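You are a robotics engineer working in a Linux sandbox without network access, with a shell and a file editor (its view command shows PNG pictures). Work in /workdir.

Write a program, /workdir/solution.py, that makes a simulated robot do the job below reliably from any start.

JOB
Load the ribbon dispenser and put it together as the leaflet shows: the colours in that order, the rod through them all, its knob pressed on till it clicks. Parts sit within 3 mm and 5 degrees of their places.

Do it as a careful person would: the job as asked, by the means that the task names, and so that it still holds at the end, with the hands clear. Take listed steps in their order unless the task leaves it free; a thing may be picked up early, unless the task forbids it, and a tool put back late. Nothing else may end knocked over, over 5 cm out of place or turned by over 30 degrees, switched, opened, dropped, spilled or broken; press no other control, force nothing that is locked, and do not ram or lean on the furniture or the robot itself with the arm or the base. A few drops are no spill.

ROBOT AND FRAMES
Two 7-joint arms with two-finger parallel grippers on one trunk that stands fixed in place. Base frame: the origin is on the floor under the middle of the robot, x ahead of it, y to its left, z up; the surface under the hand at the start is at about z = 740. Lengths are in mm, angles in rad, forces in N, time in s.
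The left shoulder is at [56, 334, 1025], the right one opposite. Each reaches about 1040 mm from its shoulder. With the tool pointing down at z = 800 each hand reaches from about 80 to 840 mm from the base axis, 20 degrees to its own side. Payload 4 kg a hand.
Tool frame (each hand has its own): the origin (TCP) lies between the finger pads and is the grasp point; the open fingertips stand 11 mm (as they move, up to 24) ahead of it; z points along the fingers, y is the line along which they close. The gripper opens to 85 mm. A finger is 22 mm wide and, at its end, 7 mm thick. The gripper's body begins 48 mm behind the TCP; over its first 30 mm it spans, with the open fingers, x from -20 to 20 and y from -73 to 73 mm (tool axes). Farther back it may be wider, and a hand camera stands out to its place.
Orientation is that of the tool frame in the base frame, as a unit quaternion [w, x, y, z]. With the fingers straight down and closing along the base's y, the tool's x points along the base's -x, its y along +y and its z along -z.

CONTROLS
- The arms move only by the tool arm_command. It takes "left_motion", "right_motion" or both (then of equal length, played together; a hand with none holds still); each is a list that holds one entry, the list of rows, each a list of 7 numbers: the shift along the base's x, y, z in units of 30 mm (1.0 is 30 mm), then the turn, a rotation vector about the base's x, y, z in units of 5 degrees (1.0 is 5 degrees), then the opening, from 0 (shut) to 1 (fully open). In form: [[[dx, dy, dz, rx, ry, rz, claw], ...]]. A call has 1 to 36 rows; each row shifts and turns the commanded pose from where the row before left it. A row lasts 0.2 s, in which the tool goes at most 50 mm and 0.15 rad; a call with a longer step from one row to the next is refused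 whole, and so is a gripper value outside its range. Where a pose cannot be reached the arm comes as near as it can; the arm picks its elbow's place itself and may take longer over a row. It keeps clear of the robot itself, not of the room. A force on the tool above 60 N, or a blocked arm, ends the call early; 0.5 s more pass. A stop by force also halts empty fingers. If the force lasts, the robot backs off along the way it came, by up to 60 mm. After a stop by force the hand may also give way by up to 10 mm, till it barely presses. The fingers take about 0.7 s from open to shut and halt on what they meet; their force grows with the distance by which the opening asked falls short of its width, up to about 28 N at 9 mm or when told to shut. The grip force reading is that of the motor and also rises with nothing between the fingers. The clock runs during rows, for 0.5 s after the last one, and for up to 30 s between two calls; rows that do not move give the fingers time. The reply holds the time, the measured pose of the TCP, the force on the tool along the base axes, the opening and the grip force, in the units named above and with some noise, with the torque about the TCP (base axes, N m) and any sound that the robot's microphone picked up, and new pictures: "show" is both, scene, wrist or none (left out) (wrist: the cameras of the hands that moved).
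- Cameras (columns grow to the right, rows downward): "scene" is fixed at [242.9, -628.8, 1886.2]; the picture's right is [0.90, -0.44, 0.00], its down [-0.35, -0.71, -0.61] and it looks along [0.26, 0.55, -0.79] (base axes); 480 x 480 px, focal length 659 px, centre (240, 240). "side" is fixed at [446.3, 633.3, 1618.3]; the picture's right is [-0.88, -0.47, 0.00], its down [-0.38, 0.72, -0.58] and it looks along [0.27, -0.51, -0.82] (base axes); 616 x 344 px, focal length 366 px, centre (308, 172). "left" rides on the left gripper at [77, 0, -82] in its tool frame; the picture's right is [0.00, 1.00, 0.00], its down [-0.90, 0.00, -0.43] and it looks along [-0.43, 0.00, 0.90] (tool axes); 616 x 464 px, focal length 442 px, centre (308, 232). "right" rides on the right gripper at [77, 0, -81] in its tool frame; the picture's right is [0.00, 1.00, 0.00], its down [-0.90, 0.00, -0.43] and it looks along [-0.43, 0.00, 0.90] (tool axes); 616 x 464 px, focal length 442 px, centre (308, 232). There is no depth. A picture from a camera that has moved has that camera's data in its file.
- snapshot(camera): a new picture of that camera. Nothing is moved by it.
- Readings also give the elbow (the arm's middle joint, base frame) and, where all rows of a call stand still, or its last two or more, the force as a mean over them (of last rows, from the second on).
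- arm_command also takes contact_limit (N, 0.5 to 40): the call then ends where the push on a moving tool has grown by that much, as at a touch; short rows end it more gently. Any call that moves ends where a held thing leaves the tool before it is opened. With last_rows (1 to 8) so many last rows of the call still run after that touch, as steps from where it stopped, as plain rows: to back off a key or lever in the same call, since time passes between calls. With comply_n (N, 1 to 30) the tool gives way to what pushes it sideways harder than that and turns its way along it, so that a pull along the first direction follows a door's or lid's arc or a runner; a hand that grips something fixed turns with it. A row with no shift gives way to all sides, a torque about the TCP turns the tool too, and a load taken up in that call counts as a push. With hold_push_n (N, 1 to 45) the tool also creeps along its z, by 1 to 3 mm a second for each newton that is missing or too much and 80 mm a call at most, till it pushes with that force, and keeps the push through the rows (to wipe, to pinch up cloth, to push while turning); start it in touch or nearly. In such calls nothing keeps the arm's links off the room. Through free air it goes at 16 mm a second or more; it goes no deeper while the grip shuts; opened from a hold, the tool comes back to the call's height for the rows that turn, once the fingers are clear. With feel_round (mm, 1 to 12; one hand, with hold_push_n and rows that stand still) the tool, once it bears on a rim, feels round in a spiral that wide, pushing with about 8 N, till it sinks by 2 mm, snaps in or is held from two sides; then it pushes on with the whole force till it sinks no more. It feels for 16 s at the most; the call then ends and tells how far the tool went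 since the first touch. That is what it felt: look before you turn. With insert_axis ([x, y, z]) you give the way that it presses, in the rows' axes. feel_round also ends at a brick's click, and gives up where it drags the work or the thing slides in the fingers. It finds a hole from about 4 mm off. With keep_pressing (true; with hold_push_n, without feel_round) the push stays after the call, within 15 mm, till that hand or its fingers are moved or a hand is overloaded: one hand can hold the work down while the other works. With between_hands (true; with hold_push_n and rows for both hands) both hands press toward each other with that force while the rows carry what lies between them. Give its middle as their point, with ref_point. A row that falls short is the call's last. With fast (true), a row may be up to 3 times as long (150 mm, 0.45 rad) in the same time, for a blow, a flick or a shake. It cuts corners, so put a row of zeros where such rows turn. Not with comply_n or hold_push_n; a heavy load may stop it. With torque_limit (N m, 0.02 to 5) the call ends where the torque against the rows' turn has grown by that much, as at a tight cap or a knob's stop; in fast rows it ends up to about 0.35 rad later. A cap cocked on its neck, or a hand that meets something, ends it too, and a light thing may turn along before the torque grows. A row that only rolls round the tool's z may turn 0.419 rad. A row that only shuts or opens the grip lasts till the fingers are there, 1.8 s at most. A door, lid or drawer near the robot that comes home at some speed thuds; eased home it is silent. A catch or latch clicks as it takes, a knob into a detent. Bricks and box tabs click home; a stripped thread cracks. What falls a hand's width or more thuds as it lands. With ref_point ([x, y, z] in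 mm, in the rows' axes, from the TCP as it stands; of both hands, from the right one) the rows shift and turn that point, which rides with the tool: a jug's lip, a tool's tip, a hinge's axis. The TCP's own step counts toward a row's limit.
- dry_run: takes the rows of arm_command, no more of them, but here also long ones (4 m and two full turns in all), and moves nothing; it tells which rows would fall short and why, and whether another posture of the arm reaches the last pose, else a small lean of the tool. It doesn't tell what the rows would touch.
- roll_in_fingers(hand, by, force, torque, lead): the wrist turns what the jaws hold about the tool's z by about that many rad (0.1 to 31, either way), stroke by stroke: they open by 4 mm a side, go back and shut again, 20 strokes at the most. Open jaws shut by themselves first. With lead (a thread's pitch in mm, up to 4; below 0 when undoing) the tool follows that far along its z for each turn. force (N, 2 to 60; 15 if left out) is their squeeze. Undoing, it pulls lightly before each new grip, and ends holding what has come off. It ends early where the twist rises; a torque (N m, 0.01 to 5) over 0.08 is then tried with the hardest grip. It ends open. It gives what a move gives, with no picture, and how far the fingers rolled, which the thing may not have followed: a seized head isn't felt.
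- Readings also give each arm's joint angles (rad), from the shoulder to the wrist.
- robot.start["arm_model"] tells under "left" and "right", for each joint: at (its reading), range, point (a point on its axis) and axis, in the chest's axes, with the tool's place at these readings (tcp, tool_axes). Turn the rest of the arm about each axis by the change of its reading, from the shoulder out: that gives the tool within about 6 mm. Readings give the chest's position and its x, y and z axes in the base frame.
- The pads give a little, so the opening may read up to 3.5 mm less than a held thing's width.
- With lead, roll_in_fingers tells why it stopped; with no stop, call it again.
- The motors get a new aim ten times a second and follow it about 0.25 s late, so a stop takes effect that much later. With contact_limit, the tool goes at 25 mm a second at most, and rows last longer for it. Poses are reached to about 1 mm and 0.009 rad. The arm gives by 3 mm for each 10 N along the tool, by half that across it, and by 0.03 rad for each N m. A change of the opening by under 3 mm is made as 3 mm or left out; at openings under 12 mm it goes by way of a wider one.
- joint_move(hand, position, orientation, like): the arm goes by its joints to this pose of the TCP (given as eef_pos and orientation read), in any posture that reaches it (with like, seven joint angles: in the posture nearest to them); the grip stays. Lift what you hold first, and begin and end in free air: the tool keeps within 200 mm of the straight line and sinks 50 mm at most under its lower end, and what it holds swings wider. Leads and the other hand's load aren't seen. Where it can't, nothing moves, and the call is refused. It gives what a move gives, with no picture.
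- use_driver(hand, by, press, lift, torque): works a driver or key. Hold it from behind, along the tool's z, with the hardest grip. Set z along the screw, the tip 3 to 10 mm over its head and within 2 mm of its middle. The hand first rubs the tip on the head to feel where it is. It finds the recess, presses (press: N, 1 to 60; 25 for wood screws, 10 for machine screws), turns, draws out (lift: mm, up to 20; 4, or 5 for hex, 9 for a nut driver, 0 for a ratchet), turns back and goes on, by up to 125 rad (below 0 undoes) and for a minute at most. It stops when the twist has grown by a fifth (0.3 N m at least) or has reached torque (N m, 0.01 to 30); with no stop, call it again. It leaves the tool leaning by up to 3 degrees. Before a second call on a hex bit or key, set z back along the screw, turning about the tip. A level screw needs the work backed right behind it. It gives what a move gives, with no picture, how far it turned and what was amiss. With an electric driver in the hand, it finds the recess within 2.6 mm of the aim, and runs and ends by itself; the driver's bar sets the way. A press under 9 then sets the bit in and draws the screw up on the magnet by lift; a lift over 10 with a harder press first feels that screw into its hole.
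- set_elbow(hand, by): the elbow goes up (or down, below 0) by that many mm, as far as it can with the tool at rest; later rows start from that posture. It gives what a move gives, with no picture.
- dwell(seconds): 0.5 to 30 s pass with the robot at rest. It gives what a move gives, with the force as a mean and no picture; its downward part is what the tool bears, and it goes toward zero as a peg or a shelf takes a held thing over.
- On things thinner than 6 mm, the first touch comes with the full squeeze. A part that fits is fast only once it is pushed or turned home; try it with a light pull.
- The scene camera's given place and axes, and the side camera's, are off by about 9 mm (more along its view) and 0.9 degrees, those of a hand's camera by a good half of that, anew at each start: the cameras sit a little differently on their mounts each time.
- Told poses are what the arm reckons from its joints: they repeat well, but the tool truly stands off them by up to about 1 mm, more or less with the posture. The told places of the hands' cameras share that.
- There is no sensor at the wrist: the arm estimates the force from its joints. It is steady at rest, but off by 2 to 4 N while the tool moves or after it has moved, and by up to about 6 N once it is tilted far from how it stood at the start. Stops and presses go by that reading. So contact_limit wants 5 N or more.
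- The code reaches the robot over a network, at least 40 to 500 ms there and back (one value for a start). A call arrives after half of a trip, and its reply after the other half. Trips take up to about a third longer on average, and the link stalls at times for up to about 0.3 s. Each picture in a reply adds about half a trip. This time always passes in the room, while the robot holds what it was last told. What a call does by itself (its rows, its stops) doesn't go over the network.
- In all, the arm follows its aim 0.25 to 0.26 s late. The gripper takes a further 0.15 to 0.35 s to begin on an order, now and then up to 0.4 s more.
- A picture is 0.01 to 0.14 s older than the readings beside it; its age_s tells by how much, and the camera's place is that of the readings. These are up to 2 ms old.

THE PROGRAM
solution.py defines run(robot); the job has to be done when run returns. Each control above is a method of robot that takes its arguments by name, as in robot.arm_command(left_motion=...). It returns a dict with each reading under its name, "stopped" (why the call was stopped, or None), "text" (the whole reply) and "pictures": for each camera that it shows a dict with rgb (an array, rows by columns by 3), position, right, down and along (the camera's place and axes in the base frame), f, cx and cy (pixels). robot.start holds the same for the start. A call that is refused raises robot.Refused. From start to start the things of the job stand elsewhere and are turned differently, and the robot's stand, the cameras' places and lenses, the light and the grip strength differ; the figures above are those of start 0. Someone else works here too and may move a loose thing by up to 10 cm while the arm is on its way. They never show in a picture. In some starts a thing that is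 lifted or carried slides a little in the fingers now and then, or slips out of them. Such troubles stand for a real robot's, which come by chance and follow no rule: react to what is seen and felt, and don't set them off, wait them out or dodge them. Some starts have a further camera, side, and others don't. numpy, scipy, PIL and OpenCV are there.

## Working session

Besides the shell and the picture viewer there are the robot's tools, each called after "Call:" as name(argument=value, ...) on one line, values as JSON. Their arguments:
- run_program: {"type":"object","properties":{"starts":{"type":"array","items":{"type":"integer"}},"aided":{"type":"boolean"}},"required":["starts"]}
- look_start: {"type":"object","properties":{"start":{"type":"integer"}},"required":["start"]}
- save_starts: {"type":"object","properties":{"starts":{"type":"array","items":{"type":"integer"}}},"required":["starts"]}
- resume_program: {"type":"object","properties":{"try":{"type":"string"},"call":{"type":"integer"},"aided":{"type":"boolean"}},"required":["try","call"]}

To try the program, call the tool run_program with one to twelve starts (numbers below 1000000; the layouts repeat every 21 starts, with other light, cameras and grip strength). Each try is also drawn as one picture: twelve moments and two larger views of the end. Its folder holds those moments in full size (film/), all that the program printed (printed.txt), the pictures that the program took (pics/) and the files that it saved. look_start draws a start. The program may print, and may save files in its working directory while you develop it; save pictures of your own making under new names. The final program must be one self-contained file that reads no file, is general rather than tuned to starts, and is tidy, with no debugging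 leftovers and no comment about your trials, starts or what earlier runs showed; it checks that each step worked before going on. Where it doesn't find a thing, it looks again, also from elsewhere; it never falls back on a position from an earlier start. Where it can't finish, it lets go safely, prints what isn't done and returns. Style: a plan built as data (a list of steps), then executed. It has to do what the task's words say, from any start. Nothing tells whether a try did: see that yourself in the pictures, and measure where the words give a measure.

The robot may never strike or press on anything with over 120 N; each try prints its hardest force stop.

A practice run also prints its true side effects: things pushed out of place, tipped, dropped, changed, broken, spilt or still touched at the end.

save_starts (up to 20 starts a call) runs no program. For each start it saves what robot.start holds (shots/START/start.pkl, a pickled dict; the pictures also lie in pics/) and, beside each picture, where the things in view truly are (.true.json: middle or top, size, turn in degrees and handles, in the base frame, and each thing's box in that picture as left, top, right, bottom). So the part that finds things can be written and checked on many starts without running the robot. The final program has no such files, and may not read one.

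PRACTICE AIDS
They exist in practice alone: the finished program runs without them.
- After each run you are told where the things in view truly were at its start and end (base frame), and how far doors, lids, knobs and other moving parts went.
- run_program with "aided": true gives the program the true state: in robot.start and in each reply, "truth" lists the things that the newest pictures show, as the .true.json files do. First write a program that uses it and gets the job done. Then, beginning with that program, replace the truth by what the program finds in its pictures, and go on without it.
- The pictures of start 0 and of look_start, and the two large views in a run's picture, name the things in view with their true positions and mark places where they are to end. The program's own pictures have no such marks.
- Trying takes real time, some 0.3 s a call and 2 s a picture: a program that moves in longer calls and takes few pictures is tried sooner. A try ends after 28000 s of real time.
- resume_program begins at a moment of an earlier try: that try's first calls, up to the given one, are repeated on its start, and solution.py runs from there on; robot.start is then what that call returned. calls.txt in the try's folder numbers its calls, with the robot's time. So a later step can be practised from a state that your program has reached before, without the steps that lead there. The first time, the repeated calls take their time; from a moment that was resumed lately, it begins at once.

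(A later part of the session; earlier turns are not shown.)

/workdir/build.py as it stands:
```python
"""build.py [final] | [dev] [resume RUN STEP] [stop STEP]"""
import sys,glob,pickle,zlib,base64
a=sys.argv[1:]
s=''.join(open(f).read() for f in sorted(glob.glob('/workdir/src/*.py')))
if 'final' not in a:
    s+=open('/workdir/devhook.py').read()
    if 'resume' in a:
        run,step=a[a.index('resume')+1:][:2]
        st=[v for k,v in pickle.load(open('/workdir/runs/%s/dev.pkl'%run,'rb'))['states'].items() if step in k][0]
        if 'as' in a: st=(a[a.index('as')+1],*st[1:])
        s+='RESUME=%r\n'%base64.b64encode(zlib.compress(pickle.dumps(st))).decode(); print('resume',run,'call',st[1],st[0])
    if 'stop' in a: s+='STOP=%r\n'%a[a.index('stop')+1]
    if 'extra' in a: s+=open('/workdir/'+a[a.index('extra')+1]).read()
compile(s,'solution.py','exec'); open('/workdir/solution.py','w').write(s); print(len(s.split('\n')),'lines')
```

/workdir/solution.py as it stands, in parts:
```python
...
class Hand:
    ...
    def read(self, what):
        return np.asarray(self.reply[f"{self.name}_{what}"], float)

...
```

Call:
run_program(starts=[100,101,102,103,104,105,106,107])

```text
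start 100: the program ran to its end; ended at 824 s after 328 calls; force stops 0; side effects: none; picture: runs/054_start100/film.png
truly, at the start (base frame, mm): dispenser frame middle [643.0, -6.0, 782.0], turned -79.0 degrees; ribbon reel middle [693.0, 326.0, 777.0], turned -178.0 degrees; ribbon reel middle [603.0, 259.0, 777.0], turned -178.0 degrees; ribbon reel middle [695.0, 261.0, 777.0], turned -178.0 degrees; ribbon reel middle [599.0, 389.0, 777.0], turned -178.0 degrees; ribbon reel middle [691.0, 391.0, 777.0], turned -178.0 degrees; ribbon reel middle [601.0, 324.0, 777.0], turned -178.0 degrees; back panel middle [776.0, 328.0, 781.0], turned -88.0 degrees; notched guide middle [657.0, -349.0, 766.0], turned -92.0 degrees; reel rod middle [607.0, -348.0, 764.0], turned -2.0 degrees; dispenser lid middle [740.0, -352.0, 773.0], turned -92.0 degrees; end knob middle [556.0, -346.0, 759.0], turned 178.0 degrees; rod board middle [662.0, -350.0, 752.0], turned -92.0 degrees
truly, at the end (base frame, mm): dispenser frame middle [455.0, -2.0, 782.0], turned -91.0 degrees; ribbon reel middle [455.0, 83.0, 781.0], turned 180.0 degrees; ribbon reel middle [455.0, 50.0, 781.0], turned 179.0 degrees; ribbon reel middle [455.0, 16.0, 781.0], turned -1.0 degrees; ribbon reel middle [455.0, -19.0, 781.0], turned -1.0 degrees; ribbon reel middle [455.0, -53.0, 781.0], turned 179.0 degrees; ribbon reel middle [454.0, -87.0, 781.0], turned -1.0 degrees; back panel middle [492.0, -1.0, 785.0], turned -91.0 degrees; notched guide middle [418.0, -2.0, 770.0], turned -91.0 degrees; reel rod middle [455.0, -5.0, 780.0], turned -1.0 degrees; dispenser lid middle [455.0, -1.0, 831.0], turned -91.0 degrees; end knob middle [456.0, 123.0, 780.0], turned 179.0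 degrees; rod board middle [662.0, -350.0, 752.0], turned -92.0 degrees; reel rack middle [676.0, 326.0, 752.0], turned -89.0 degrees
[p19 c76] load the green reel: the green reel was dropped on purpose at -0.51
[p32 c126] thread the rod: the rod was dropped on purpose at 0.27
[p42 c185] press the knob on: the knob was dropped on purpose at 0.50
[p56 c255] slot in the back panel: the panel was dropped on purpose at 0.81
The dispenser is loaded and put together.
calls 328 pics 72 clock 824 real 1115

start 101: the program ran to its end; ended at 810 s after 332 calls; force stops 0; side effects: none; picture: runs/054_start101/film.png
truly, at the start (base frame, mm): dispenser frame middle [713.0, 91.0, 782.0], turned -99.0 degrees; ribbon reel middle [745.0, 405.0, 777.0], turned -173.0 degrees; ribbon reel middle [662.0, 329.0, 777.0], turned -173.0 degrees; ribbon reel middle [753.0, 341.0, 777.0], turned -173.0 degrees; ribbon reel middle [645.0, 458.0, 777.0], turned -173.0 degrees; ribbon reel middle [736.0, 469.0, 777.0], turned -173.0 degrees; ribbon reel middle [654.0, 393.0, 777.0], turned -173.0 degrees; back panel middle [827.0, 416.0, 781.0], turned -83.0 degrees; notched guide middle [755.0, -225.0, 766.0], turned -90.0 degrees; reel rod middle [706.0, -225.0, 764.0], turned 0.0 degrees; dispenser lid middle [838.0, -225.0, 773.0], turned -90.0 degrees; end knob middle [655.0, -225.0, 759.0], turned 180.0 degrees; reel rack middle [728.0, 403.0, 752.0], turned -83.0 degrees
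truly, at the end (base frame, mm): dispenser frame middle [502.0, -3.0, 782.0], turned -91.0 degrees; ribbon reel middle [502.0, 81.0, 781.0], turned -1.0 degrees; ribbon reel middle [503.0, 48.0, 781.0], turned -1.0 degrees; ribbon reel middle [502.0, 13.0, 781.0], turned -1.0 degrees; ribbon reel middle [501.0, -20.0, 781.0], turned -1.0 degrees; ribbon reel middle [501.0, -55.0, 781.0], turned 180.0 degrees; ribbon reel middle [501.0, -88.0, 781.0], turned 179.0 degrees; back panel middle [539.0, -4.0, 785.0], turned 90.0 degrees; notched guide middle [465.0, -4.0, 770.0], turned -91.0 degrees; reel rod middle [501.0, -7.0, 780.0], turned -1.0 degrees; dispenser lid middle [502.0, -3.0, 831.0], turned -91.0 degrees; end knob middle [503.0, 122.0, 780.0], turned 179.0 degrees; reel rack middle [727.0, 401.0, 752.0], turned -82.0 degrees; rod board middle [760.0, -225.0, 752.0], turned -90.0 degrees
[p16 c64] load the yellow reel: the yellow reel was dropped on purpose at -0.63
[p32 c129] thread the rod: the rod was dropped on purpose at -0.22
[p54 c245] slot in the back panel: the panel was dropped on purpose at 0.80
[p66 c298] put the lid on: the lid was dropped on purpose at 0.02
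The dispenser is loaded and put together.
calls 332 pics 74 clock 809 real 1164

start 102: the program ran to its end; ended at 1041 s after 431 calls; force stops 0; side effects: none; picture: runs/054_start102/film.png
truly, at the start (base frame, mm): dispenser frame middle [690.0, 35.0, 782.0], turned -112.0 degrees; ribbon reel middle [761.0, 387.0, 777.0], turned -162.0 degrees; ribbon reel middle [693.0, 297.0, 777.0], turned -162.0 degrees; ribbon reel middle [780.0, 325.0, 777.0], turned -162.0 degrees; ribbon reel middle [653.0, 421.0, 777.0], turned -162.0 degrees; ribbon reel middle [741.0, 449.0, 777.0], turned -162.0 degrees; ribbon reel middle [673.0, 359.0, 777.0], turned -162.0 degrees; back panel middle [840.0, 412.0, 781.0], turned -72.0 degrees; notched guide middle [755.0, -275.0, 766.0], turned -90.0 degrees; reel rod middle [706.0, -275.0, 764.0], turned 0.0 degrees; dispenser lid middle [838.0, -275.0, 773.0], turned -90.0 degrees; end knob middle [655.0, -275.0, 759.0], turned 180.0 degrees; reel rack middle [745.0, 382.0, 752.0], turned -72.0 degrees; rod board middle [760.0, -275.0, 752.0], turned -90.0 degrees
truly, at the end (base frame, mm): dispenser frame middle [499.0, -4.0, 782.0], turned -88.0 degrees; ribbon reel middle [497.0, 81.0, 781.0], turned -178.0 degrees; ribbon reel middle [497.0, 48.0, 781.0], turned 2.0 degrees; ribbon reel middle [499.0, 14.0, 781.0], turned 2.0 degrees; ribbon reel middle [500.0, -21.0, 781.0], turned 1.0 degrees; ribbon reel middle [500.0, -54.0, 781.0], turned 2.0 degrees; ribbon reel middle [501.0, -89.0, 781.0], turned -178.0 degrees; back panel middle [536.0, -2.0, 785.0], turned 92.0 degrees; notched guide middle [462.0, -5.0, 770.0], turned -88.0 degrees; reel rod middle [498.0, -7.0, 780.0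], turned 2.0 degrees; dispenser lid middle [499.0, -4.0, 831.0], turned -88.0 degrees; end knob middle [494.0, 121.0, 780.0], turned -178.0 degrees; reel rack middle [744.0, 383.0, 752.0], turned -72.0 degrees; rod board middle [760.0, -275.0, 752.0], turned -90.0 degrees
[p16 c64] load the yellow reel: the yellow reel was dropped on purpose at -0.36
[p40 c184] press the knob on: the knob was dropped on purpose at 0.30
[p49 c238] slot in the guide: the guide was dropped on purpose at 0.46
[p63 c304] slot in the back panel: the panel was dropped on purpose at 0.09
[p77 c397] put the lid on: the lid did not find the pegs
The dispenser is loaded and put together.
calls 431 pics 85 clock 1041 real 1471

start 103: the program ran to its end; ended at 738 s after 326 calls; force stops 0; side effects: none; picture: runs/054_start103/film.png
truly, at the start (base frame, mm): dispenser frame middle [640.0, 75.0, 782.0], turned -91.0 degrees; ribbon reel middle [694.0, 415.0, 777.0], turned 175.0 degrees; ribbon reel middle [596.0, 359.0, 777.0], turned 175.0 degrees; ribbon reel middle [688.0, 350.0, 777.0], turned 175.0 degrees; ribbon reel middle [609.0, 488.0, 777.0], turned 175.0 degrees; ribbon reel middle [700.0, 480.0, 777.0], turned 175.0 degrees; ribbon reel middle [602.0, 424.0, 777.0], turned 175.0 degrees; back panel middle [776.0, 407.0, 781.0], turned -95.0 degrees; notched guide middle [711.0, -235.0, 766.0], turned -90.0 degrees; reel rod middle [662.0, -236.0, 764.0], turned 0.0 degrees; dispenser lid middle [794.0, -235.0, 773.0], turned -90.0 degrees; end knob middle [611.0, -236.0, 759.0], turned -180.0 degrees; reel rack middle [677.0, 417.0, 752.0], turned -95.0 degrees; rod board middle [716.0, -235.0, 752.0], turned -90.0 degrees
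truly, at the end (base frame, mm): dispenser frame middle [500.0, -4.0, 782.0], turned -90.0 degrees; ribbon reel middle [500.0, 81.0, 781.0], turned 180.0 degrees; ribbon reel middle [500.0, 47.0, 781.0], turned 0.0 degrees; ribbon reel middle [499.0, 13.0, 781.0], turned -2.0 degrees; ribbon reel middle [501.0, -21.0, 781.0], turned -1.0 degrees; ribbon reel middle [500.0, -54.0, 781.0], turned 180.0 degrees; ribbon reel middle [500.0, -89.0, 781.0], turned 180.0 degrees; back panel middle [537.0, -5.0, 785.0], turned -90.0 degrees; notched guide middle [463.0, -5.0, 770.0], turned -90.0 degrees; reel rod middle [499.0, -7.0, 780.0], turned 0.0 degrees; dispenser lid middle [500.0, -3.0, 831.0], turned -91.0 degrees; end knob middle [500.0, 121.0, 780.0], turned 180.0 degrees; reel rack middle [678.0, 415.0, 752.0], turned -96.0 degrees; rod board middle [715.0, -235.0, 752.0], turned -90.0 degrees
[p8 c26] stand the frame on the mat: the frame was dropped on purpose at 0.54
[rec p10 c32] stand the frame on the mat: the frame is not where it was
[p22 c87] load the yellow reel: the yellow reel was dropped on purpose at 0.37
[p38 c152] thread the rod: the rod was dropped on purpose at 0.40
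[p58 c264] slot in the back panel: the panel was dropped on purpose at -0.29
The dispenser is loaded and put together.
calls 326 pics 73 clock 738 real 1036

start 104: the program ran to its end; ended at 847 s after 341 calls; force stops 0; side effects: none; picture: runs/054_start104/film.png
truly, at the start (base frame, mm): dispenser frame middle [657.0, 69.0, 782.0], turned -72.0 degrees; ribbon reel middle [704.0, 383.0, 777.0], turned 170.0 degrees; ribbon reel middle [602.0, 335.0, 777.0], turned 170.0 degrees; ribbon reel middle [693.0, 319.0, 777.0], turned 170.0 degrees; ribbon reel middle [625.0, 463.0, 777.0], turned 170.0 degrees; ribbon reel middle [715.0, 447.0, 777.0], turned 170.0 degrees; ribbon reel middle [613.0, 399.0, 777.0], turned 170.0 degrees; back panel middle [786.0, 369.0, 781.0], turned -100.0 degrees; notched guide middle [705.0, -225.0, 766.0], turned -90.0 degrees; reel rod middle [656.0, -225.0, 764.0], turned 0.0 degrees; dispenser lid middle [788.0, -225.0, 773.0], turned -90.0 degrees; end knob middle [605.0, -225.0, 759.0], turned 180.0 degrees; reel rack middle [687.0, 386.0, 752.0], turned -100.0 degrees; rod board middle [710.0, -225.0, 752.0], turned -90.0 degrees
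truly, at the end (base frame, mm): dispenser frame middle [496.0, -5.0, 782.0], turned -89.0 degrees; ribbon reel middle [496.0, 79.0, 781.0], turned -179.0 degrees; ribbon reel middle [495.0, 46.0, 781.0], turned -179.0 degrees; ribbon reel middle [496.0, 11.0, 781.0], turned -179.0 degrees; ribbon reel middle [497.0, -23.0, 781.0], turned 1.0 degrees; ribbon reel middle [497.0, -57.0, 781.0], turned -178.0 degrees; ribbon reel middle [497.0, -91.0, 781.0], turned 0.0 degrees; back panel middle [533.0, -5.0, 785.0], turned -89.0 degrees; notched guide middle [460.0, -6.0, 770.0], turned -89.0 degrees; reel rod middle [496.0, -9.0, 780.0], turned 1.0 degrees; dispenser lid middle [497.0, -5.0, 831.0], turned -89.0 degrees; end knob middle [494.0, 120.0, 780.0], turned -179.0 degrees; reel rack middle [688.0, 385.0, 752.0], turned -100.0 degrees; rod board middle [709.0, -225.0, 752.0], turned -90.0 degrees
[p16 c64] load the yellow reel: the yellow reel was dropped on purpose at -0.23
[p34 c141] thread the rod: the rod was dropped on purpose at 0.59
[p44 c196] press the knob on: the knob was dropped on purpose at 0.30
[p51 c238] slot in the guide: the guide was dropped on purpose at 0.73
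The dispenser is loaded and put together.
calls 341 pics 74 clock 846 real 1176

start 105: the program ran to its end; ended at 830 s after 337 calls; force stops 0; side effects: none; picture: runs/054_start105/film.png
truly, at the start (base frame, mm): dispenser frame middle [683.0, 108.0, 782.0], turned -94.0 degrees; ribbon reel middle [710.0, 387.0, 777.0], turned 169.0 degrees; ribbon reel middle [607.0, 341.0, 777.0], turned 169.0 degrees; ribbon reel middle [697.0, 323.0, 777.0], turned 169.0 degrees; ribbon reel middle [632.0, 469.0, 777.0], turned 169.0 degrees; ribbon reel middle [722.0, 451.0, 777.0], turned 169.0 degrees; ribbon reel middle [619.0, 405.0, 777.0], turned 169.0 degrees; back panel middle [791.0, 371.0, 781.0], turned -101.0 degrees; notched guide middle [705.0, -192.0, 766.0], turned -93.0 degrees; reel rod middle [656.0, -189.0, 764.0], turned -3.0 degrees; dispenser lid middle [788.0, -196.0, 773.0], turned -93.0 degrees; end knob middle [605.0, -186.0, 759.0], turned 177.0 degrees; reel rack middle [693.0, 390.0, 752.0], turned -101.0 degrees
truly, at the end (base frame, mm): dispenser frame middle [500.0, -6.0, 782.0], turned -90.0 degrees; ribbon reel middle [500.0, 79.0, 781.0], turned -179.0 degrees; ribbon reel middle [500.0, 45.0, 781.0], turned -179.0 degrees; ribbon reel middle [500.0, 12.0, 781.0], turned 179.0 degrees; ribbon reel middle [501.0, -23.0, 781.0], turned -180.0 degrees; ribbon reel middle [501.0, -57.0, 781.0], turned 180.0 degrees; ribbon reel middle [501.0, -91.0, 781.0], turned 180.0 degrees; back panel middle [537.0, -6.0, 785.0], turned -90.0 degrees; notched guide middle [464.0, -6.0, 770.0], turned -90.0 degrees; reel rod middle [500.0, -9.0, 780.0], turned 0.0 degrees; dispenser lid middle [501.0, -6.0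, 831.0], turned -90.0 degrees; end knob middle [500.0, 119.0, 780.0], turned 180.0 degrees; reel rack middle [694.0, 390.0, 752.0], turned -100.0 degrees; rod board middle [710.0, -192.0, 752.0], turned -93.0 degrees
[p13 c52] load the orange reel: the orange reel was dropped on purpose at -0.04
[p38 c190] press the knob on: the knob was dropped on purpose at -0.56
[p45 c233] slot in the guide: the guide was dropped on purpose at -0.03
[p56 c273] slot in the back panel: the panel was dropped on purpose at -0.59
The dispenser is loaded and put together.
calls 337 pics 71 clock 830 real 1219

start 106: the program ran to its end; ended at 827 s after 374 calls; force stops 0; side effects: none; picture: runs/054_start106/film.png
truly, at the start (base frame, mm): dispenser frame middle [695.0, -12.0, 782.0], turned -124.0 degrees; ribbon reel middle [717.0, 301.0, 777.0], turned 170.0 degrees; ribbon reel middle [615.0, 253.0, 777.0], turned 170.0 degrees; ribbon reel middle [706.0, 237.0, 777.0], turned 170.0 degrees; ribbon reel middle [638.0, 381.0, 777.0], turned 170.0 degrees; ribbon reel middle [729.0, 365.0, 777.0], turned 170.0 degrees; ribbon reel middle [627.0, 317.0, 777.0], turned 170.0 degrees; back panel middle [799.0, 286.0, 781.0], turned -100.0 degrees; notched guide middle [705.0, -325.0, 766.0], turned -90.0 degrees; reel rod middle [656.0, -325.0, 764.0], turned 0.0 degrees; dispenser lid middle [788.0, -325.0, 773.0], turned -90.0 degrees; end knob middle [605.0, -325.0, 759.0], turned 180.0 degrees; reel rack middle [700.0, 304.0, 752.0], turned -100.0 degrees
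truly, at the end (base frame, mm): dispenser frame middle [502.0, 1.0, 782.0], turned -90.0 degrees; ribbon reel middle [503.0, 86.0, 781.0], turned -180.0 degrees; ribbon reel middle [502.0, 52.0, 781.0], turned -180.0 degrees; ribbon reel middle [503.0, 19.0, 781.0], turned 0.0 degrees; ribbon reel middle [502.0, -16.0, 781.0], turned 180.0 degrees; ribbon reel middle [502.0, -50.0, 781.0], turned -180.0 degrees; ribbon reel middle [503.0, -84.0, 781.0], turned -180.0 degrees; back panel middle [539.0, 2.0, 785.0], turned -90.0 degrees; notched guide middle [465.0, 0.0, 770.0], turned -90.0 degrees; reel rod middle [501.0, -2.0, 780.0], turned 0.0 degrees; dispenser lid middle [501.0, 2.0, 831.0], turned -90.0 degrees; end knob middle [501.0, 126.0, 780.0], turned 0.0 degrees; reel rack middle [699.0, 303.0, 752.0], turned -100.0 degrees; rod board middle [709.0, -325.0, 752.0], turned -90.0 degrees
[p8 c23] stand the frame on the mat: the frame is not where it was
[rec p10 c34] stand the frame on the mat: the frame was dropped on purpose at 0.76
[p25 c104] load the green reel: the green reel was dropped on purpose at 0.42
[p68 c294] slot in the back panel: the panel was dropped on purpose at -0.43
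[p79 c335] put the lid on: the lid was dropped on purpose at 0.20
The dispenser is loaded and put together.
calls 374 pics 89 clock 827 real 1153

start 107: the program ran to its end; ended at 945 s after 401 calls; force stops 0; side effects: none; picture: runs/054_start107/film.png
truly, at the start (base frame, mm): dispenser frame middle [741.0, 151.0, 782.0], turned -62.0 degrees; ribbon reel middle [745.0, 481.0, 777.0], turned -163.0 degrees; ribbon reel middle [677.0, 391.0, 777.0], turned -163.0 degrees; ribbon reel middle [765.0, 419.0, 777.0], turned -163.0 degrees; ribbon reel middle [638.0, 515.0, 777.0], turned -163.0 degrees; ribbon reel middle [726.0, 543.0, 777.0], turned -163.0 degrees; ribbon reel middle [657.0, 453.0, 777.0], turned -163.0 degrees; back panel middle [824.0, 505.0, 781.0], turned -73.0 degrees; notched guide middle [755.0, -175.0, 766.0], turned -90.0 degrees; reel rod middle [706.0, -175.0, 764.0], turned 0.0 degrees; dispenser lid middle [838.0, -175.0, 773.0], turned -90.0 degrees; end knob middle [655.0, -175.0, 759.0], turned 180.0 degrees; reel rack middle [729.0, 476.0, 752.0], turned -73.0 degrees
truly, at the end (base frame, mm): dispenser frame middle [499.0, -5.0, 782.0], turned -90.0 degrees; ribbon reel middle [499.0, 80.0, 781.0], turned 180.0 degrees; ribbon reel middle [500.0, 46.0, 781.0], turned 180.0 degrees; ribbon reel middle [498.0, 12.0, 781.0], turned 180.0 degrees; ribbon reel middle [499.0, -22.0, 781.0], turned 0.0 degrees; ribbon reel middle [499.0, -55.0, 781.0], turned -180.0 degrees; ribbon reel middle [499.0, -89.0, 781.0], turned 180.0 degrees; back panel middle [536.0, -6.0, 785.0], turned -90.0 degrees; notched guide middle [463.0, -5.0, 770.0], turned -90.0 degrees; reel rod middle [499.0, -8.0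, 780.0], turned 0.0 degrees; dispenser lid middle [500.0, -4.0, 831.0], turned -90.0 degrees; end knob middle [499.0, 120.0, 780.0], turned 0.0 degrees; reel rack middle [728.0, 475.0, 752.0], turned -73.0 degrees
[p8 c26] stand the frame on the mat: the frame was dropped on purpose at 0.27
[p17 c69] load the orange reel: the orange reel was dropped on purpose at -0.64
[p36 c149] thread the rod: the rod was dropped on purpose at -0.35
[p46 c202] press the knob on: the knob was dropped on purpose at 0.87
The dispenser is loaded and put together.
calls 401 pics 105 clock 945 real 1325
```

```bash
cd /workdir && cp -r src src_055 && python build.py final && cmp solution.py final_054.py && awk 'length>120' solution.py | wc -l && grep -n -i -E 'open\(|pickle|DROPS|truth|debug|import (os|sys|time)|sleep' solution.py; grep -n 'print(' solution.py; python - <<'E'
import ast,re,collections
s=open('/workdir/solution.py').read(); t=ast.parse(s)
words=collections.Counter(re.findall(r'[A-Za-z_]\w*',s))
defs=[n.name for n in ast.walk(t) if isinstance(n,(ast.FunctionDef,ast.ClassDef))]+[n.id for n in ast.walk(t) if isinstance(n,ast.Name) and isinstance(n.ctx,ast.Store)]+[a.asname or a.name for n in ast.walk(t) if isinstance(n,(ast.Import,ast.ImportFrom)) for a in n.names]
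print('used once:',sorted({d for d in defs if words[d]==1}))
E
```

```text
1655 lines
0
810:        """The mean of the start's and this picture's: the hand has turned round, so the arm's own error drops out."""
1315:        """Lower the held part to a pose in the frame.  Where it catches, sway it under a light push till it drops in.
1639:            print(f"{name}: {trouble}")
1642:            print(f"{name}: {refusal}")
1652:            print("Not done:", "; ".join(name for name, *_ in plan[index:] if name not in done))
1654:    print("The dispenser is loaded and put together.")
used once: ['run']
```

Call:
run_program(starts=[54,55,56,57,58,59,60,61,62,63,64,65])

```text
start 54: the program ran to its end; ended at 715 s after 331 calls; force stops 0; side effects: none; picture: runs/055_start54/film.png
truly, at the start (base frame, mm): dispenser frame middle [697.0, 2.0, 782.0], turned -74.0 degrees; ribbon reel middle [739.0, 312.0, 777.0], turned -169.0 degrees; ribbon reel middle [662.0, 230.0, 777.0], turned -169.0 degrees; ribbon reel middle [752.0, 248.0, 777.0], turned -169.0 degrees; ribbon reel middle [636.0, 357.0, 777.0], turned -169.0 degrees; ribbon reel middle [726.0, 375.0, 777.0], turned -169.0 degrees; ribbon reel middle [649.0, 294.0, 777.0], turned -169.0 degrees; back panel middle [820.0, 328.0, 781.0], turned -79.0 degrees; notched guide middle [755.0, -325.0, 766.0], turned -90.0 degrees; reel rod middle [706.0, -325.0, 764.0], turned 0.0 degrees; dispenser lid middle [838.0, -325.0, 773.0], turned -90.0 degrees; end knob middle [655.0, -325.0, 759.0], turned 180.0 degrees; reel rack middle [722.0, 308.0, 752.0], turned -79.0 degrees
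truly, at the end (base frame, mm): dispenser frame middle [496.0, 1.0, 782.0], turned -90.0 degrees; ribbon reel middle [498.0, 86.0, 781.0], turned 0.0 degrees; ribbon reel middle [497.0, 52.0, 781.0], turned 0.0 degrees; ribbon reel middle [497.0, 18.0, 781.0], turned 0.0 degrees; ribbon reel middle [497.0, -16.0, 781.0], turned -180.0 degrees; ribbon reel middle [497.0, -50.0, 781.0], turned 180.0 degrees; ribbon reel middle [497.0, -84.0, 781.0], turned 180.0 degrees; back panel middle [533.0, 2.0, 785.0], turned 90.0 degrees; notched guide middle [460.0, 0.0, 770.0], turned -90.0 degrees; reel rod middle [496.0, -3.0, 780.0], turned 0.0 degrees; dispenser lid middle [496.0, 2.0, 831.0], turned -91.0 degrees; end knob middle [497.0, 125.0, 780.0], turned 180.0 degrees; reel rack middle [722.0, 308.0, 752.0], turned -79.0 degrees; rod board middle [759.0, -325.0, 752.0], turned -90.0 degrees
slot in the back panel: the panel slipped out of the fingers
put the lid on: the lid slipped out of the fingers
put the lid on: the lid does not sit in its place
The dispenser is loaded and put together.

start 55: the program ran to its end; ended at 509 s after 247 calls; force stops 0; side effects: none; picture: runs/055_start55/film.png
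truly, at the start (base frame, mm): dispenser frame middle [628.0, 31.0, 782.0], turned -91.0 degrees; ribbon reel middle [656.0, 330.0, 777.0], turned 178.0 degrees; ribbon reel middle [562.0, 269.0, 777.0], turned 178.0 degrees; ribbon reel middle [654.0, 265.0, 777.0], turned 178.0 degrees; ribbon reel middle [566.0, 398.0, 777.0], turned 178.0 degrees; ribbon reel middle [658.0, 395.0, 777.0], turned 178.0 degrees; ribbon reel middle [564.0, 334.0, 777.0], turned 178.0 degrees; back panel middle [739.0, 327.0, 781.0], turned -92.0 degrees; notched guide middle [655.0, -263.0, 766.0], turned -90.0 degrees; reel rod middle [606.0, -264.0, 764.0], turned 0.0 degrees; dispenser lid middle [738.0, -263.0, 773.0], turned -90.0 degrees; end knob middle [555.0, -264.0, 759.0], turned -180.0 degrees; reel rack middle [639.0, 331.0, 752.0], turned -92.0 degrees; rod board middle [660.0, -263.0, 752.0], turned -90.0 degrees
truly, at the end (base frame, mm): dispenser frame middle [451.0, -6.0, 782.0], turned -91.0 degrees; ribbon reel middle [452.0, 80.0, 781.0], turned 179.0 degrees; ribbon reel middle [451.0, 45.0, 781.0], turned 179.0 degrees; ribbon reel middle [452.0, 12.0, 781.0], turned 180.0 degrees; ribbon reel middle [451.0, -23.0, 781.0], turned 179.0 degrees; ribbon reel middle [450.0, -56.0, 781.0], turned -1.0 degrees; ribbon reel middle [450.0, -91.0, 781.0], turned 179.0 degrees; back panel middle [487.0, -5.0, 785.0], turned -91.0 degrees; notched guide middle [414.0, -6.0, 770.0], turned -91.0 degrees; reel rod middle [450.0, -9.0, 780.0], turned -1.0 degrees; dispenser lid middle [451.0, -5.0, 831.0], turned -91.0 degrees; end knob middle [451.0, 120.0, 780.0], turned 179.0 degrees; reel rack middle [639.0, 331.0, 752.0], turned -92.0 degrees; rod board middle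 [660.0, -263.0, 752.0], turned -90.0 degrees
The dispenser is loaded and put together.

start 56: the program ran to its end; ended at 658 s after 277 calls; force stops 0; side effects: none; picture: runs/055_start56/film.png
truly, at the start (base frame, mm): dispenser frame middle [674.0, 80.0, 782.0], turned -121.0 degrees; ribbon reel middle [721.0, 426.0, 777.0], turned 177.0 degrees; ribbon reel middle [626.0, 366.0, 777.0], turned 177.0 degrees; ribbon reel middle [718.0, 361.0, 777.0], turned 177.0 degrees; ribbon reel middle [633.0, 496.0, 777.0], turned 177.0 degrees; ribbon reel middle [725.0, 491.0, 777.0], turned 177.0 degrees; ribbon reel middle [630.0, 431.0, 777.0], turned 177.0 degrees; back panel middle [804.0, 422.0, 781.0], turned -93.0 degrees; notched guide middle [705.0, -225.0, 766.0], turned -90.0 degrees; reel rod middle [656.0, -225.0, 764.0], turned 0.0 degrees; dispenser lid middle [788.0, -225.0, 773.0], turned -90.0 degrees; end knob middle [605.0, -225.0, 759.0], turned 180.0 degrees; reel rack middle [704.0, 427.0, 752.0], turned -93.0 degrees
truly, at the end (base frame, mm): dispenser frame middle [500.0, -6.0, 782.0], turned -90.0 degrees; ribbon reel middle [501.0, 79.0, 781.0], turned 180.0 degrees; ribbon reel middle [501.0, 44.0, 781.0], turned 180.0 degrees; ribbon reel middle [501.0, 10.0, 781.0], turned 180.0 degrees; ribbon reel middle [501.0, -23.0, 781.0], turned 180.0 degrees; ribbon reel middle [501.0, -58.0, 781.0], turned 180.0 degrees; ribbon reel middle [499.0, -91.0, 781.0], turned 180.0 degrees; back panel middle [536.0, -6.0, 785.0], turned -90.0 degrees; notched guide middle [463.0, -6.0, 770.0], turned -90.0 degrees; reel rod middle [499.0, -10.0, 780.0], turned 0.0 degrees; dispenser lid middle [499.0, -6.0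, 831.0], turned -90.0 degrees; end knob middle [500.0, 119.0, 780.0], turned 180.0 degrees; reel rack middle [705.0, 427.0, 752.0], turned -93.0 degrees; rod board middle [710.0, -225.0, 752.0], turned -90.0 degrees
The dispenser is loaded and put together.

start 57: the program ran to its end; ended at 739 s after 277 calls; force stops 0; side effects: none; picture: runs/055_start57/film.png
truly, at the start (base frame, mm): dispenser frame middle [656.0, 69.0, 782.0], turned -93.0 degrees; ribbon reel middle [693.0, 347.0, 777.0], turned -174.0 degrees; ribbon reel middle [608.0, 272.0, 777.0], turned -174.0 degrees; ribbon reel middle [700.0, 282.0, 777.0], turned -174.0 degrees; ribbon reel middle [594.0, 401.0, 777.0], turned -174.0 degrees; ribbon reel middle [685.0, 411.0, 777.0], turned -174.0 degrees; ribbon reel middle [601.0, 336.0, 777.0], turned -174.0 degrees; back panel middle [775.0, 356.0, 781.0], turned -84.0 degrees; notched guide middle [707.0, -261.0, 766.0], turned -92.0 degrees; reel rod middle [658.0, -260.0, 764.0], turned -2.0 degrees; dispenser lid middle [790.0, -263.0, 773.0], turned -92.0 degrees; end knob middle [607.0, -258.0, 759.0], turned 178.0 degrees; rod board middle [712.0, -261.0, 752.0], turned -92.0 degrees; reel rack middle [676.0, 345.0, 752.0], turned -84.0 degrees
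truly, at the end (base frame, mm): dispenser frame middle [500.0, -5.0, 782.0], turned -91.0 degrees; ribbon reel middle [500.0, 80.0, 781.0], turned -1.0 degrees; ribbon reel middle [501.0, 45.0, 781.0], turned -1.0 degrees; ribbon reel middle [501.0, 12.0, 781.0], turned -1.0 degrees; ribbon reel middle [500.0, -22.0, 781.0], turned -1.0 degrees; ribbon reel middle [499.0, -56.0, 781.0], turned -1.0 degrees; ribbon reel middle [499.0, -90.0, 781.0], turned 179.0 degrees; back panel middle [536.0, -5.0, 785.0], turned -91.0 degrees; notched guide middle [462.0, -5.0, 770.0], turned -91.0 degrees; reel rod middle [499.0, -9.0, 780.0], turned -1.0 degrees; dispenser lid middle [500.0, -5.0, 831.0], turned -91.0 degrees; end knob middle [501.0, 120.0, 780.0], turned -1.0 degrees; reel rack middle [676.0, 344.0, 752.0], turned -83.0 degrees; rod board middle [713.0, -261.0, 752.0], turned -92.0 degrees
slot in the guide: the guide slipped out of the fingers
The dispenser is loaded and put together.

start 58: the program ran to its end; ended at 579 s after 280 calls; force stops 0; side effects: none; picture: runs/055_start58/film.png
truly, at the start (base frame, mm): dispenser frame middle [643.0, -6.0, 782.0], turned -79.0 degrees; ribbon reel middle [693.0, 326.0, 777.0], turned -178.0 degrees; ribbon reel middle [603.0, 259.0, 777.0], turned -178.0 degrees; ribbon reel middle [695.0, 261.0, 777.0], turned -178.0 degrees; ribbon reel middle [599.0, 389.0, 777.0], turned -178.0 degrees; ribbon reel middle [691.0, 391.0, 777.0], turned -178.0 degrees; ribbon reel middle [601.0, 324.0, 777.0], turned -178.0 degrees; back panel middle [776.0, 328.0, 781.0], turned -88.0 degrees; notched guide middle [657.0, -349.0, 766.0], turned -92.0 degrees; reel rod middle [607.0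, -348.0, 764.0], turned -2.0 degrees; dispenser lid middle [740.0, -352.0, 773.0], turned -92.0 degrees; end knob middle [556.0, -346.0, 759.0], turned 178.0 degrees; rod board middle [662.0, -350.0, 752.0], turned -92.0 degrees
truly, at the end (base frame, mm): dispenser frame middle [450.0, -1.0, 782.0], turned -90.0 degrees; ribbon reel middle [451.0, 85.0, 781.0], turned -180.0 degrees; ribbon reel middle [451.0, 50.0, 781.0], turned -180.0 degrees; ribbon reel middle [451.0, 16.0, 781.0], turned 0.0 degrees; ribbon reel middle [451.0, -18.0, 781.0], turned 0.0 degrees; ribbon reel middle [450.0, -51.0, 781.0], turned -180.0 degrees; ribbon reel middle [451.0, -86.0, 781.0], turned -180.0 degrees; back panel middle [487.0, 0.0, 785.0], turned -90.0 degrees; notched guide middle [413.0, -1.0, 770.0], turned -90.0 degrees; reel rod middle [450.0, -4.0, 780.0], turned 0.0 degrees; dispenser lid middle [451.0, 0.0, 831.0], turned -90.0 degrees; end knob middle [450.0, 125.0, 780.0], turned -180.0 degrees; rod board middle [662.0, -350.0, 752.0], turned -92.0 degrees; reel rack middle [676.0, 326.0, 752.0], turned -89.0 degrees
press the knob on: the knob is not where it was
The dispenser is loaded and put together.

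start 59: the program ran to its end; ended at 1006 s after 390 calls; force stops 0; side effects: none; picture: runs/055_start59/film.png
truly, at the start (base frame, mm): dispenser frame middle [713.0, 91.0, 782.0], turned -99.0 degrees; ribbon reel middle [745.0, 405.0, 777.0], turned -173.0 degrees; ribbon reel middle [662.0, 329.0, 777.0], turned -173.0 degrees; ribbon reel middle [753.0, 341.0, 777.0], turned -173.0 degrees; ribbon reel middle [645.0, 458.0, 777.0], turned -173.0 degrees; ribbon reel middle [736.0, 469.0, 777.0], turned -173.0 degrees; ribbon reel middle [654.0, 393.0, 777.0], turned -173.0 degrees; back panel middle [827.0, 416.0, 781.0], turned -83.0 degrees; notched guide middle [755.0, -225.0, 766.0], turned -90.0 degrees; reel rod middle [706.0, -225.0, 764.0], turned 0.0 degrees; dispenser lid middle [838.0, -225.0, 773.0], turned -90.0 degrees; end knob middle [655.0, -225.0, 759.0], turned 180.0 degrees; reel rack middle [728.0, 403.0, 752.0], turned -83.0 degrees; rod board middle [760.0, -225.0, 752.0], turned -90.0 degrees
truly, at the end (base frame, mm): dispenser frame middle [503.0, -5.0, 782.0], turned -90.0 degrees; ribbon reel middle [505.0, 80.0, 781.0], turned 180.0 degrees; ribbon reel middle [503.0, 46.0, 781.0], turned 180.0 degrees; ribbon reel middle [502.0, 12.0, 781.0], turned 180.0 degrees; ribbon reel middle [503.0, -21.0, 781.0], turned -1.0 degrees; ribbon reel middle [502.0, -57.0, 781.0], turned 180.0 degrees; ribbon reel middle [502.0, -91.0, 781.0], turned 180.0 degrees; back panel middle [540.0, -6.0, 785.0], turned 90.0 degrees; notched guide middle [466.0, -4.0, 770.0], turned -90.0 degrees; reel rod middle [502.0, -9.0, 780.0], turned 0.0 degrees; dispenser lid middle [503.0, -5.0, 831.0], turned -91.0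 degrees; end knob middle [503.0, 120.0, 780.0], turned 180.0 degrees; reel rack middle [729.0, 402.0, 752.0], turned -82.0 degrees; rod board middle [760.0, -225.0, 752.0], turned -90.0 degrees
lay the knob on the mat: the knob is not where it was
slot in the back panel: the panel slipped out of the fingers
slot in the back panel: the panel is not on the mat
The dispenser is loaded and put together.

start 60: the program ran to its end; ended at 558 s after 268 calls; force stops 0; side effects: none; picture: runs/055_start60/film.png
truly, at the start (base frame, mm): dispenser frame middle [690.0, 35.0, 782.0], turned -112.0 degrees; ribbon reel middle [761.0, 387.0, 777.0], turned -162.0 degrees; ribbon reel middle [693.0, 297.0, 777.0], turned -162.0 degrees; ribbon reel middle [780.0, 325.0, 777.0], turned -162.0 degrees; ribbon reel middle [653.0, 421.0, 777.0], turned -162.0 degrees; ribbon reel middle [741.0, 449.0, 777.0], turned -162.0 degrees; ribbon reel middle [673.0, 359.0, 777.0], turned -162.0 degrees; back panel middle [840.0, 412.0, 781.0], turned -72.0 degrees; notched guide middle [755.0, -275.0, 766.0], turned -90.0 degrees; reel rod middle [706.0, -275.0, 764.0], turned 0.0 degrees; dispenser lid middle [838.0, -275.0, 773.0], turned -90.0 degrees; end knob middle [655.0, -275.0, 759.0], turned 180.0 degrees; reel rack middle [745.0, 382.0, 752.0], turned -72.0 degrees
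truly, at the end (base frame, mm): dispenser frame middle [496.0, -5.0, 782.0], turned -90.0 degrees; ribbon reel middle [495.0, 80.0, 781.0], turned -180.0 degrees; ribbon reel middle [496.0, 46.0, 781.0], turned -180.0 degrees; ribbon reel middle [496.0, 13.0, 781.0], turned -180.0 degrees; ribbon reel middle [496.0, -22.0, 781.0], turned 0.0 degrees; ribbon reel middle [496.0, -55.0, 781.0], turned 0.0 degrees; ribbon reel middle [497.0, -90.0, 781.0], turned -179.0 degrees; back panel middle [532.0, -4.0, 785.0], turned -90.0 degrees; notched guide middle [458.0, -6.0, 770.0], turned -90.0 degrees; reel rod middle [495.0, -8.0, 780.0], turned 0.0 degrees; dispenser lid middle [495.0, -6.0, 831.0], turned -90.0 degrees; end knob middle [494.0, 120.0, 780.0], turned -180.0 degrees; reel rack middle [744.0, 382.0, 752.0], turned -72.0 degrees; rod board middle [760.0, -275.0, 752.0], turned -90.0 degrees
The dispenser is loaded and put together.

start 61: the program ran to its end; ended at 716 s after 314 calls; force stops 0; side effects: none; picture: runs/055_start61/film.png
truly, at the start (base frame, mm): dispenser frame middle [640.0, 75.0, 782.0], turned -91.0 degrees; ribbon reel middle [694.0, 415.0, 777.0], turned 175.0 degrees; ribbon reel middle [596.0, 359.0, 777.0], turned 175.0 degrees; ribbon reel middle [688.0, 350.0, 777.0], turned 175.0 degrees; ribbon reel middle [609.0, 488.0, 777.0], turned 175.0 degrees; ribbon reel middle [700.0, 480.0, 777.0], turned 175.0 degrees; ribbon reel middle [602.0, 424.0, 777.0], turned 175.0 degrees; back panel middle [776.0, 407.0, 781.0], turned -95.0 degrees; notched guide middle [711.0, -235.0, 766.0], turned -90.0 degrees; reel rod middle [662.0, -236.0, 764.0], turned 0.0 degrees; dispenser lid middle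 [794.0, -235.0, 773.0], turned -90.0 degrees; end knob middle [611.0, -236.0, 759.0], turned -180.0 degrees; reel rack middle [677.0, 417.0, 752.0], turned -95.0 degrees
truly, at the end (base frame, mm): dispenser frame middle [505.0, -3.0, 782.0], turned -89.0 degrees; ribbon reel middle [503.0, 81.0, 781.0], turned 1.0 degrees; ribbon reel middle [504.0, 47.0, 781.0], turned 1.0 degrees; ribbon reel middle [505.0, 14.0, 781.0], turned 1.0 degrees; ribbon reel middle [505.0, -20.0, 781.0], turned 1.0 degrees; ribbon reel middle [505.0, -55.0, 781.0], turned 1.0 degrees; ribbon reel middle [506.0, -88.0, 781.0], turned 1.0 degrees; back panel middle [542.0, -2.0, 785.0], turned 91.0 degrees; notched guide middle [468.0, -5.0, 770.0], turned -89.0 degrees; reel rod middle [504.0, -7.0, 780.0], turned 1.0 degrees; dispenser lid middle [506.0, -3.0, 831.0], turned -89.0 degrees; end knob middle [502.0, 122.0, 780.0], turned -179.0 degrees; reel rack middle [678.0, 417.0, 752.0], turned -96.0 degrees; rod board middle [716.0, -235.0, 752.0], turned -90.0 degrees
stand the frame on the mat: the frame slipped out of the fingers
slot in the back panel: the panel slipped out of the fingers
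The dispenser is loaded and put together.

start 62: the program ran to its end; ended at 617 s after 271 calls; force stops 0; side effects: none; picture: runs/055_start62/film.png
truly, at the start (base frame, mm): dispenser frame middle [657.0, 69.0, 782.0], turned -72.0 degrees; ribbon reel middle [704.0, 383.0, 777.0], turned 170.0 degrees; ribbon reel middle [602.0, 335.0, 777.0], turned 170.0 degrees; ribbon reel middle [693.0, 319.0, 777.0], turned 170.0 degrees; ribbon reel middle [625.0, 463.0, 777.0], turned 170.0 degrees; ribbon reel middle [715.0, 447.0, 777.0], turned 170.0 degrees; ribbon reel middle [613.0, 399.0, 777.0], turned 170.0 degrees; back panel middle [786.0, 369.0, 781.0], turned -100.0 degrees; notched guide middle [705.0, -225.0, 766.0], turned -90.0 degrees; reel rod middle [656.0, -225.0, 764.0], turned 0.0 degrees; dispenser lid middle [788.0, -225.0, 773.0], turned -90.0 degrees; end knob middle [605.0, -225.0, 759.0], turned 180.0 degrees; rod board middle [710.0, -225.0, 752.0], turned -90.0 degrees; reel rack middle [687.0, 386.0, 752.0], turned -100.0 degrees
truly, at the end (base frame, mm): dispenser frame middle [501.0, -5.0, 782.0], turned -91.0 degrees; ribbon reel middle [502.0, 80.0, 781.0], turned 0.0 degrees; ribbon reel middle [501.0, 47.0, 781.0], turned 0.0 degrees; ribbon reel middle [502.0, 13.0, 781.0], turned 0.0 degrees; ribbon reel middle [501.0, -22.0, 781.0], turned 179.0 degrees; ribbon reel middle [501.0, -56.0, 781.0], turned 0.0 degrees; ribbon reel middle [500.0, -89.0, 781.0], turned -1.0 degrees; back panel middle [538.0, -5.0, 785.0], turned -90.0 degrees; notched guide middle [464.0, -5.0, 770.0], turned -91.0 degrees; reel rod middle [500.0, -8.0, 780.0], turned 0.0 degrees; dispenser lid middle [501.0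, -5.0, 831.0], turned -91.0 degrees; end knob middle [502.0, 120.0, 780.0], turned 179.0 degrees; reel rack middle [688.0, 386.0, 752.0], turned -100.0 degrees; rod board middle [710.0, -225.0, 752.0], turned -90.0 degrees
The dispenser is loaded and put together.

start 63: the program ran to its end; ended at 614 s after 265 calls; force stops 0; side effects: none; picture: runs/055_start63/film.png
truly, at the start (base frame, mm): dispenser frame middle [683.0, 108.0, 782.0], turned -94.0 degrees; ribbon reel middle [710.0, 387.0, 777.0], turned 169.0 degrees; ribbon reel middle [607.0, 341.0, 777.0], turned 169.0 degrees; ribbon reel middle [697.0, 323.0, 777.0], turned 169.0 degrees; ribbon reel middle [632.0, 469.0, 777.0], turned 169.0 degrees; ribbon reel middle [722.0, 451.0, 777.0], turned 169.0 degrees; ribbon reel middle [619.0, 405.0, 777.0], turned 169.0 degrees; back panel middle [791.0, 371.0, 781.0], turned -101.0 degrees; notched guide middle [705.0, -192.0, 766.0], turned -93.0 degrees; reel rod middle [656.0, -189.0, 764.0], turned -3.0 degrees; dispenser lid middle [788.0, -196.0, 773.0], turned -93.0 degrees; end knob middle [605.0, -186.0, 759.0], turned 177.0 degrees; reel rack middle [693.0, 390.0, 752.0], turned -101.0 degrees
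truly, at the end (base frame, mm): dispenser frame middle [497.0, -6.0, 782.0], turned -91.0 degrees; ribbon reel middle [497.0, 78.0, 781.0], turned -1.0 degrees; ribbon reel middle [497.0, 44.0, 781.0], turned 179.0 degrees; ribbon reel middle [497.0, 11.0, 781.0], turned 178.0 degrees; ribbon reel middle [498.0, -23.0, 781.0], turned -1.0 degrees; ribbon reel middle [497.0, -57.0, 781.0], turned 179.0 degrees; ribbon reel middle [497.0, -91.0, 781.0], turned 180.0 degrees; back panel middle [533.0, -7.0, 785.0], turned -91.0 degrees; notched guide middle [460.0, -7.0, 770.0], turned -91.0 degrees; reel rod middle [496.0, -10.0, 780.0], turned -1.0 degrees; dispenser lid middle [497.0, -6.0, 831.0], turned -91.0 degrees; end knob middle [497.0, 119.0, 780.0], turned 179.0 degrees; reel rack middle [693.0, 391.0, 752.0], turned -102.0 degrees; rod board middle [711.0, -192.0, 752.0], turned -93.0 degrees
The dispenser is loaded and put together.

start 64: the program ran to its end; ended at 618 s after 274 calls; force stops 0; side effects: none; picture: runs/055_start64/film.png
truly, at the start (base frame, mm): dispenser frame middle [695.0, -12.0, 782.0], turned -124.0 degrees; ribbon reel middle [717.0, 301.0, 777.0], turned 170.0 degrees; ribbon reel middle [615.0, 253.0, 777.0], turned 170.0 degrees; ribbon reel middle [706.0, 237.0, 777.0], turned 170.0 degrees; ribbon reel middle [638.0, 381.0, 777.0], turned 170.0 degrees; ribbon reel middle [729.0, 365.0, 777.0], turned 170.0 degrees; ribbon reel middle [627.0, 317.0, 777.0], turned 170.0 degrees; back panel middle [799.0, 286.0, 781.0], turned -100.0 degrees; notched guide middle [705.0, -325.0, 766.0], turned -90.0 degrees; reel rod middle [656.0, -325.0, 764.0], turned 0.0 degrees; dispenser lid middle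 [788.0, -325.0, 773.0], turned -90.0 degrees; end knob middle [605.0, -325.0, 759.0], turned 180.0 degrees; reel rack middle [700.0, 304.0, 752.0], turned -100.0 degrees
truly, at the end (base frame, mm): dispenser frame middle [499.0, -9.0, 782.0], turned -91.0 degrees; ribbon reel middle [500.0, 76.0, 781.0], turned 179.0 degrees; ribbon reel middle [500.0, 42.0, 781.0], turned -1.0 degrees; ribbon reel middle [499.0, 8.0, 781.0], turned 179.0 degrees; ribbon reel middle [499.0, -26.0, 781.0], turned 179.0 degrees; ribbon reel middle [498.0, -60.0, 781.0], turned 179.0 degrees; ribbon reel middle [499.0, -94.0, 781.0], turned 179.0 degrees; back panel middle [536.0, -10.0, 785.0], turned -91.0 degrees; notched guide middle [462.0, -9.0, 770.0], turned -91.0 degrees; reel rod middle [498.0, -13.0, 780.0], turned -1.0 degrees; dispenser lid middle [498.0, -9.0, 831.0], turned -91.0 degrees; end knob middle [500.0, 116.0, 780.0], turned 179.0 degrees; reel rack middle [700.0, 303.0, 752.0], turned -100.0 degrees; rod board middle [709.0, -325.0, 752.0], turned -90.0 degrees
The dispenser is loaded and put together.

start 65: the program ran to its end; ended at 749 s after 309 calls; force stops 0; side effects: none; picture: runs/055_start65/film.png
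truly, at the start (base frame, mm): dispenser frame middle [741.0, 151.0, 782.0], turned -62.0 degrees; ribbon reel middle [745.0, 481.0, 777.0], turned -163.0 degrees; ribbon reel middle [677.0, 391.0, 777.0], turned -163.0 degrees; ribbon reel middle [765.0, 419.0, 777.0], turned -163.0 degrees; ribbon reel middle [638.0, 515.0, 777.0], turned -163.0 degrees; ribbon reel middle [726.0, 543.0, 777.0], turned -163.0 degrees; ribbon reel middle [657.0, 453.0, 777.0], turned -163.0 degrees; back panel middle [824.0, 505.0, 781.0], turned -73.0 degrees; notched guide middle [755.0, -175.0, 766.0], turned -90.0 degrees; reel rod middle [706.0, -175.0, 764.0], turned 0.0 degrees; dispenser lid middle [838.0, -175.0, 773.0], turned -90.0 degrees; end knob middle [655.0, -175.0, 759.0], turned 180.0 degrees
truly, at the end (base frame, mm): dispenser frame middle [498.0, -3.0, 782.0], turned -91.0 degrees; ribbon reel middle [500.0, 83.0, 781.0], turned 180.0 degrees; ribbon reel middle [498.0, 49.0, 781.0], turned 179.0 degrees; ribbon reel middle [497.0, 14.0, 781.0], turned 179.0 degrees; ribbon reel middle [497.0, -19.0, 781.0], turned 179.0 degrees; ribbon reel middle [498.0, -53.0, 781.0], turned 180.0 degrees; ribbon reel middle [497.0, -88.0, 781.0], turned 179.0 degrees; back panel middle [534.0, -3.0, 785.0], turned -91.0 degrees; notched guide middle [461.0, -2.0, 770.0], turned -91.0 degrees; reel rod middle [497.0, -6.0, 780.0], turned -1.0 degrees; dispenser lid middle [497.0, -3.0, 831.0], turned -91.0 degrees; end knob middle [499.0, 122.0, 780.0], turned 179.0 degrees; reel rack middle [730.0, 475.0, 752.0], turned -73.0 degrees
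The dispenser is loaded and put together.
```

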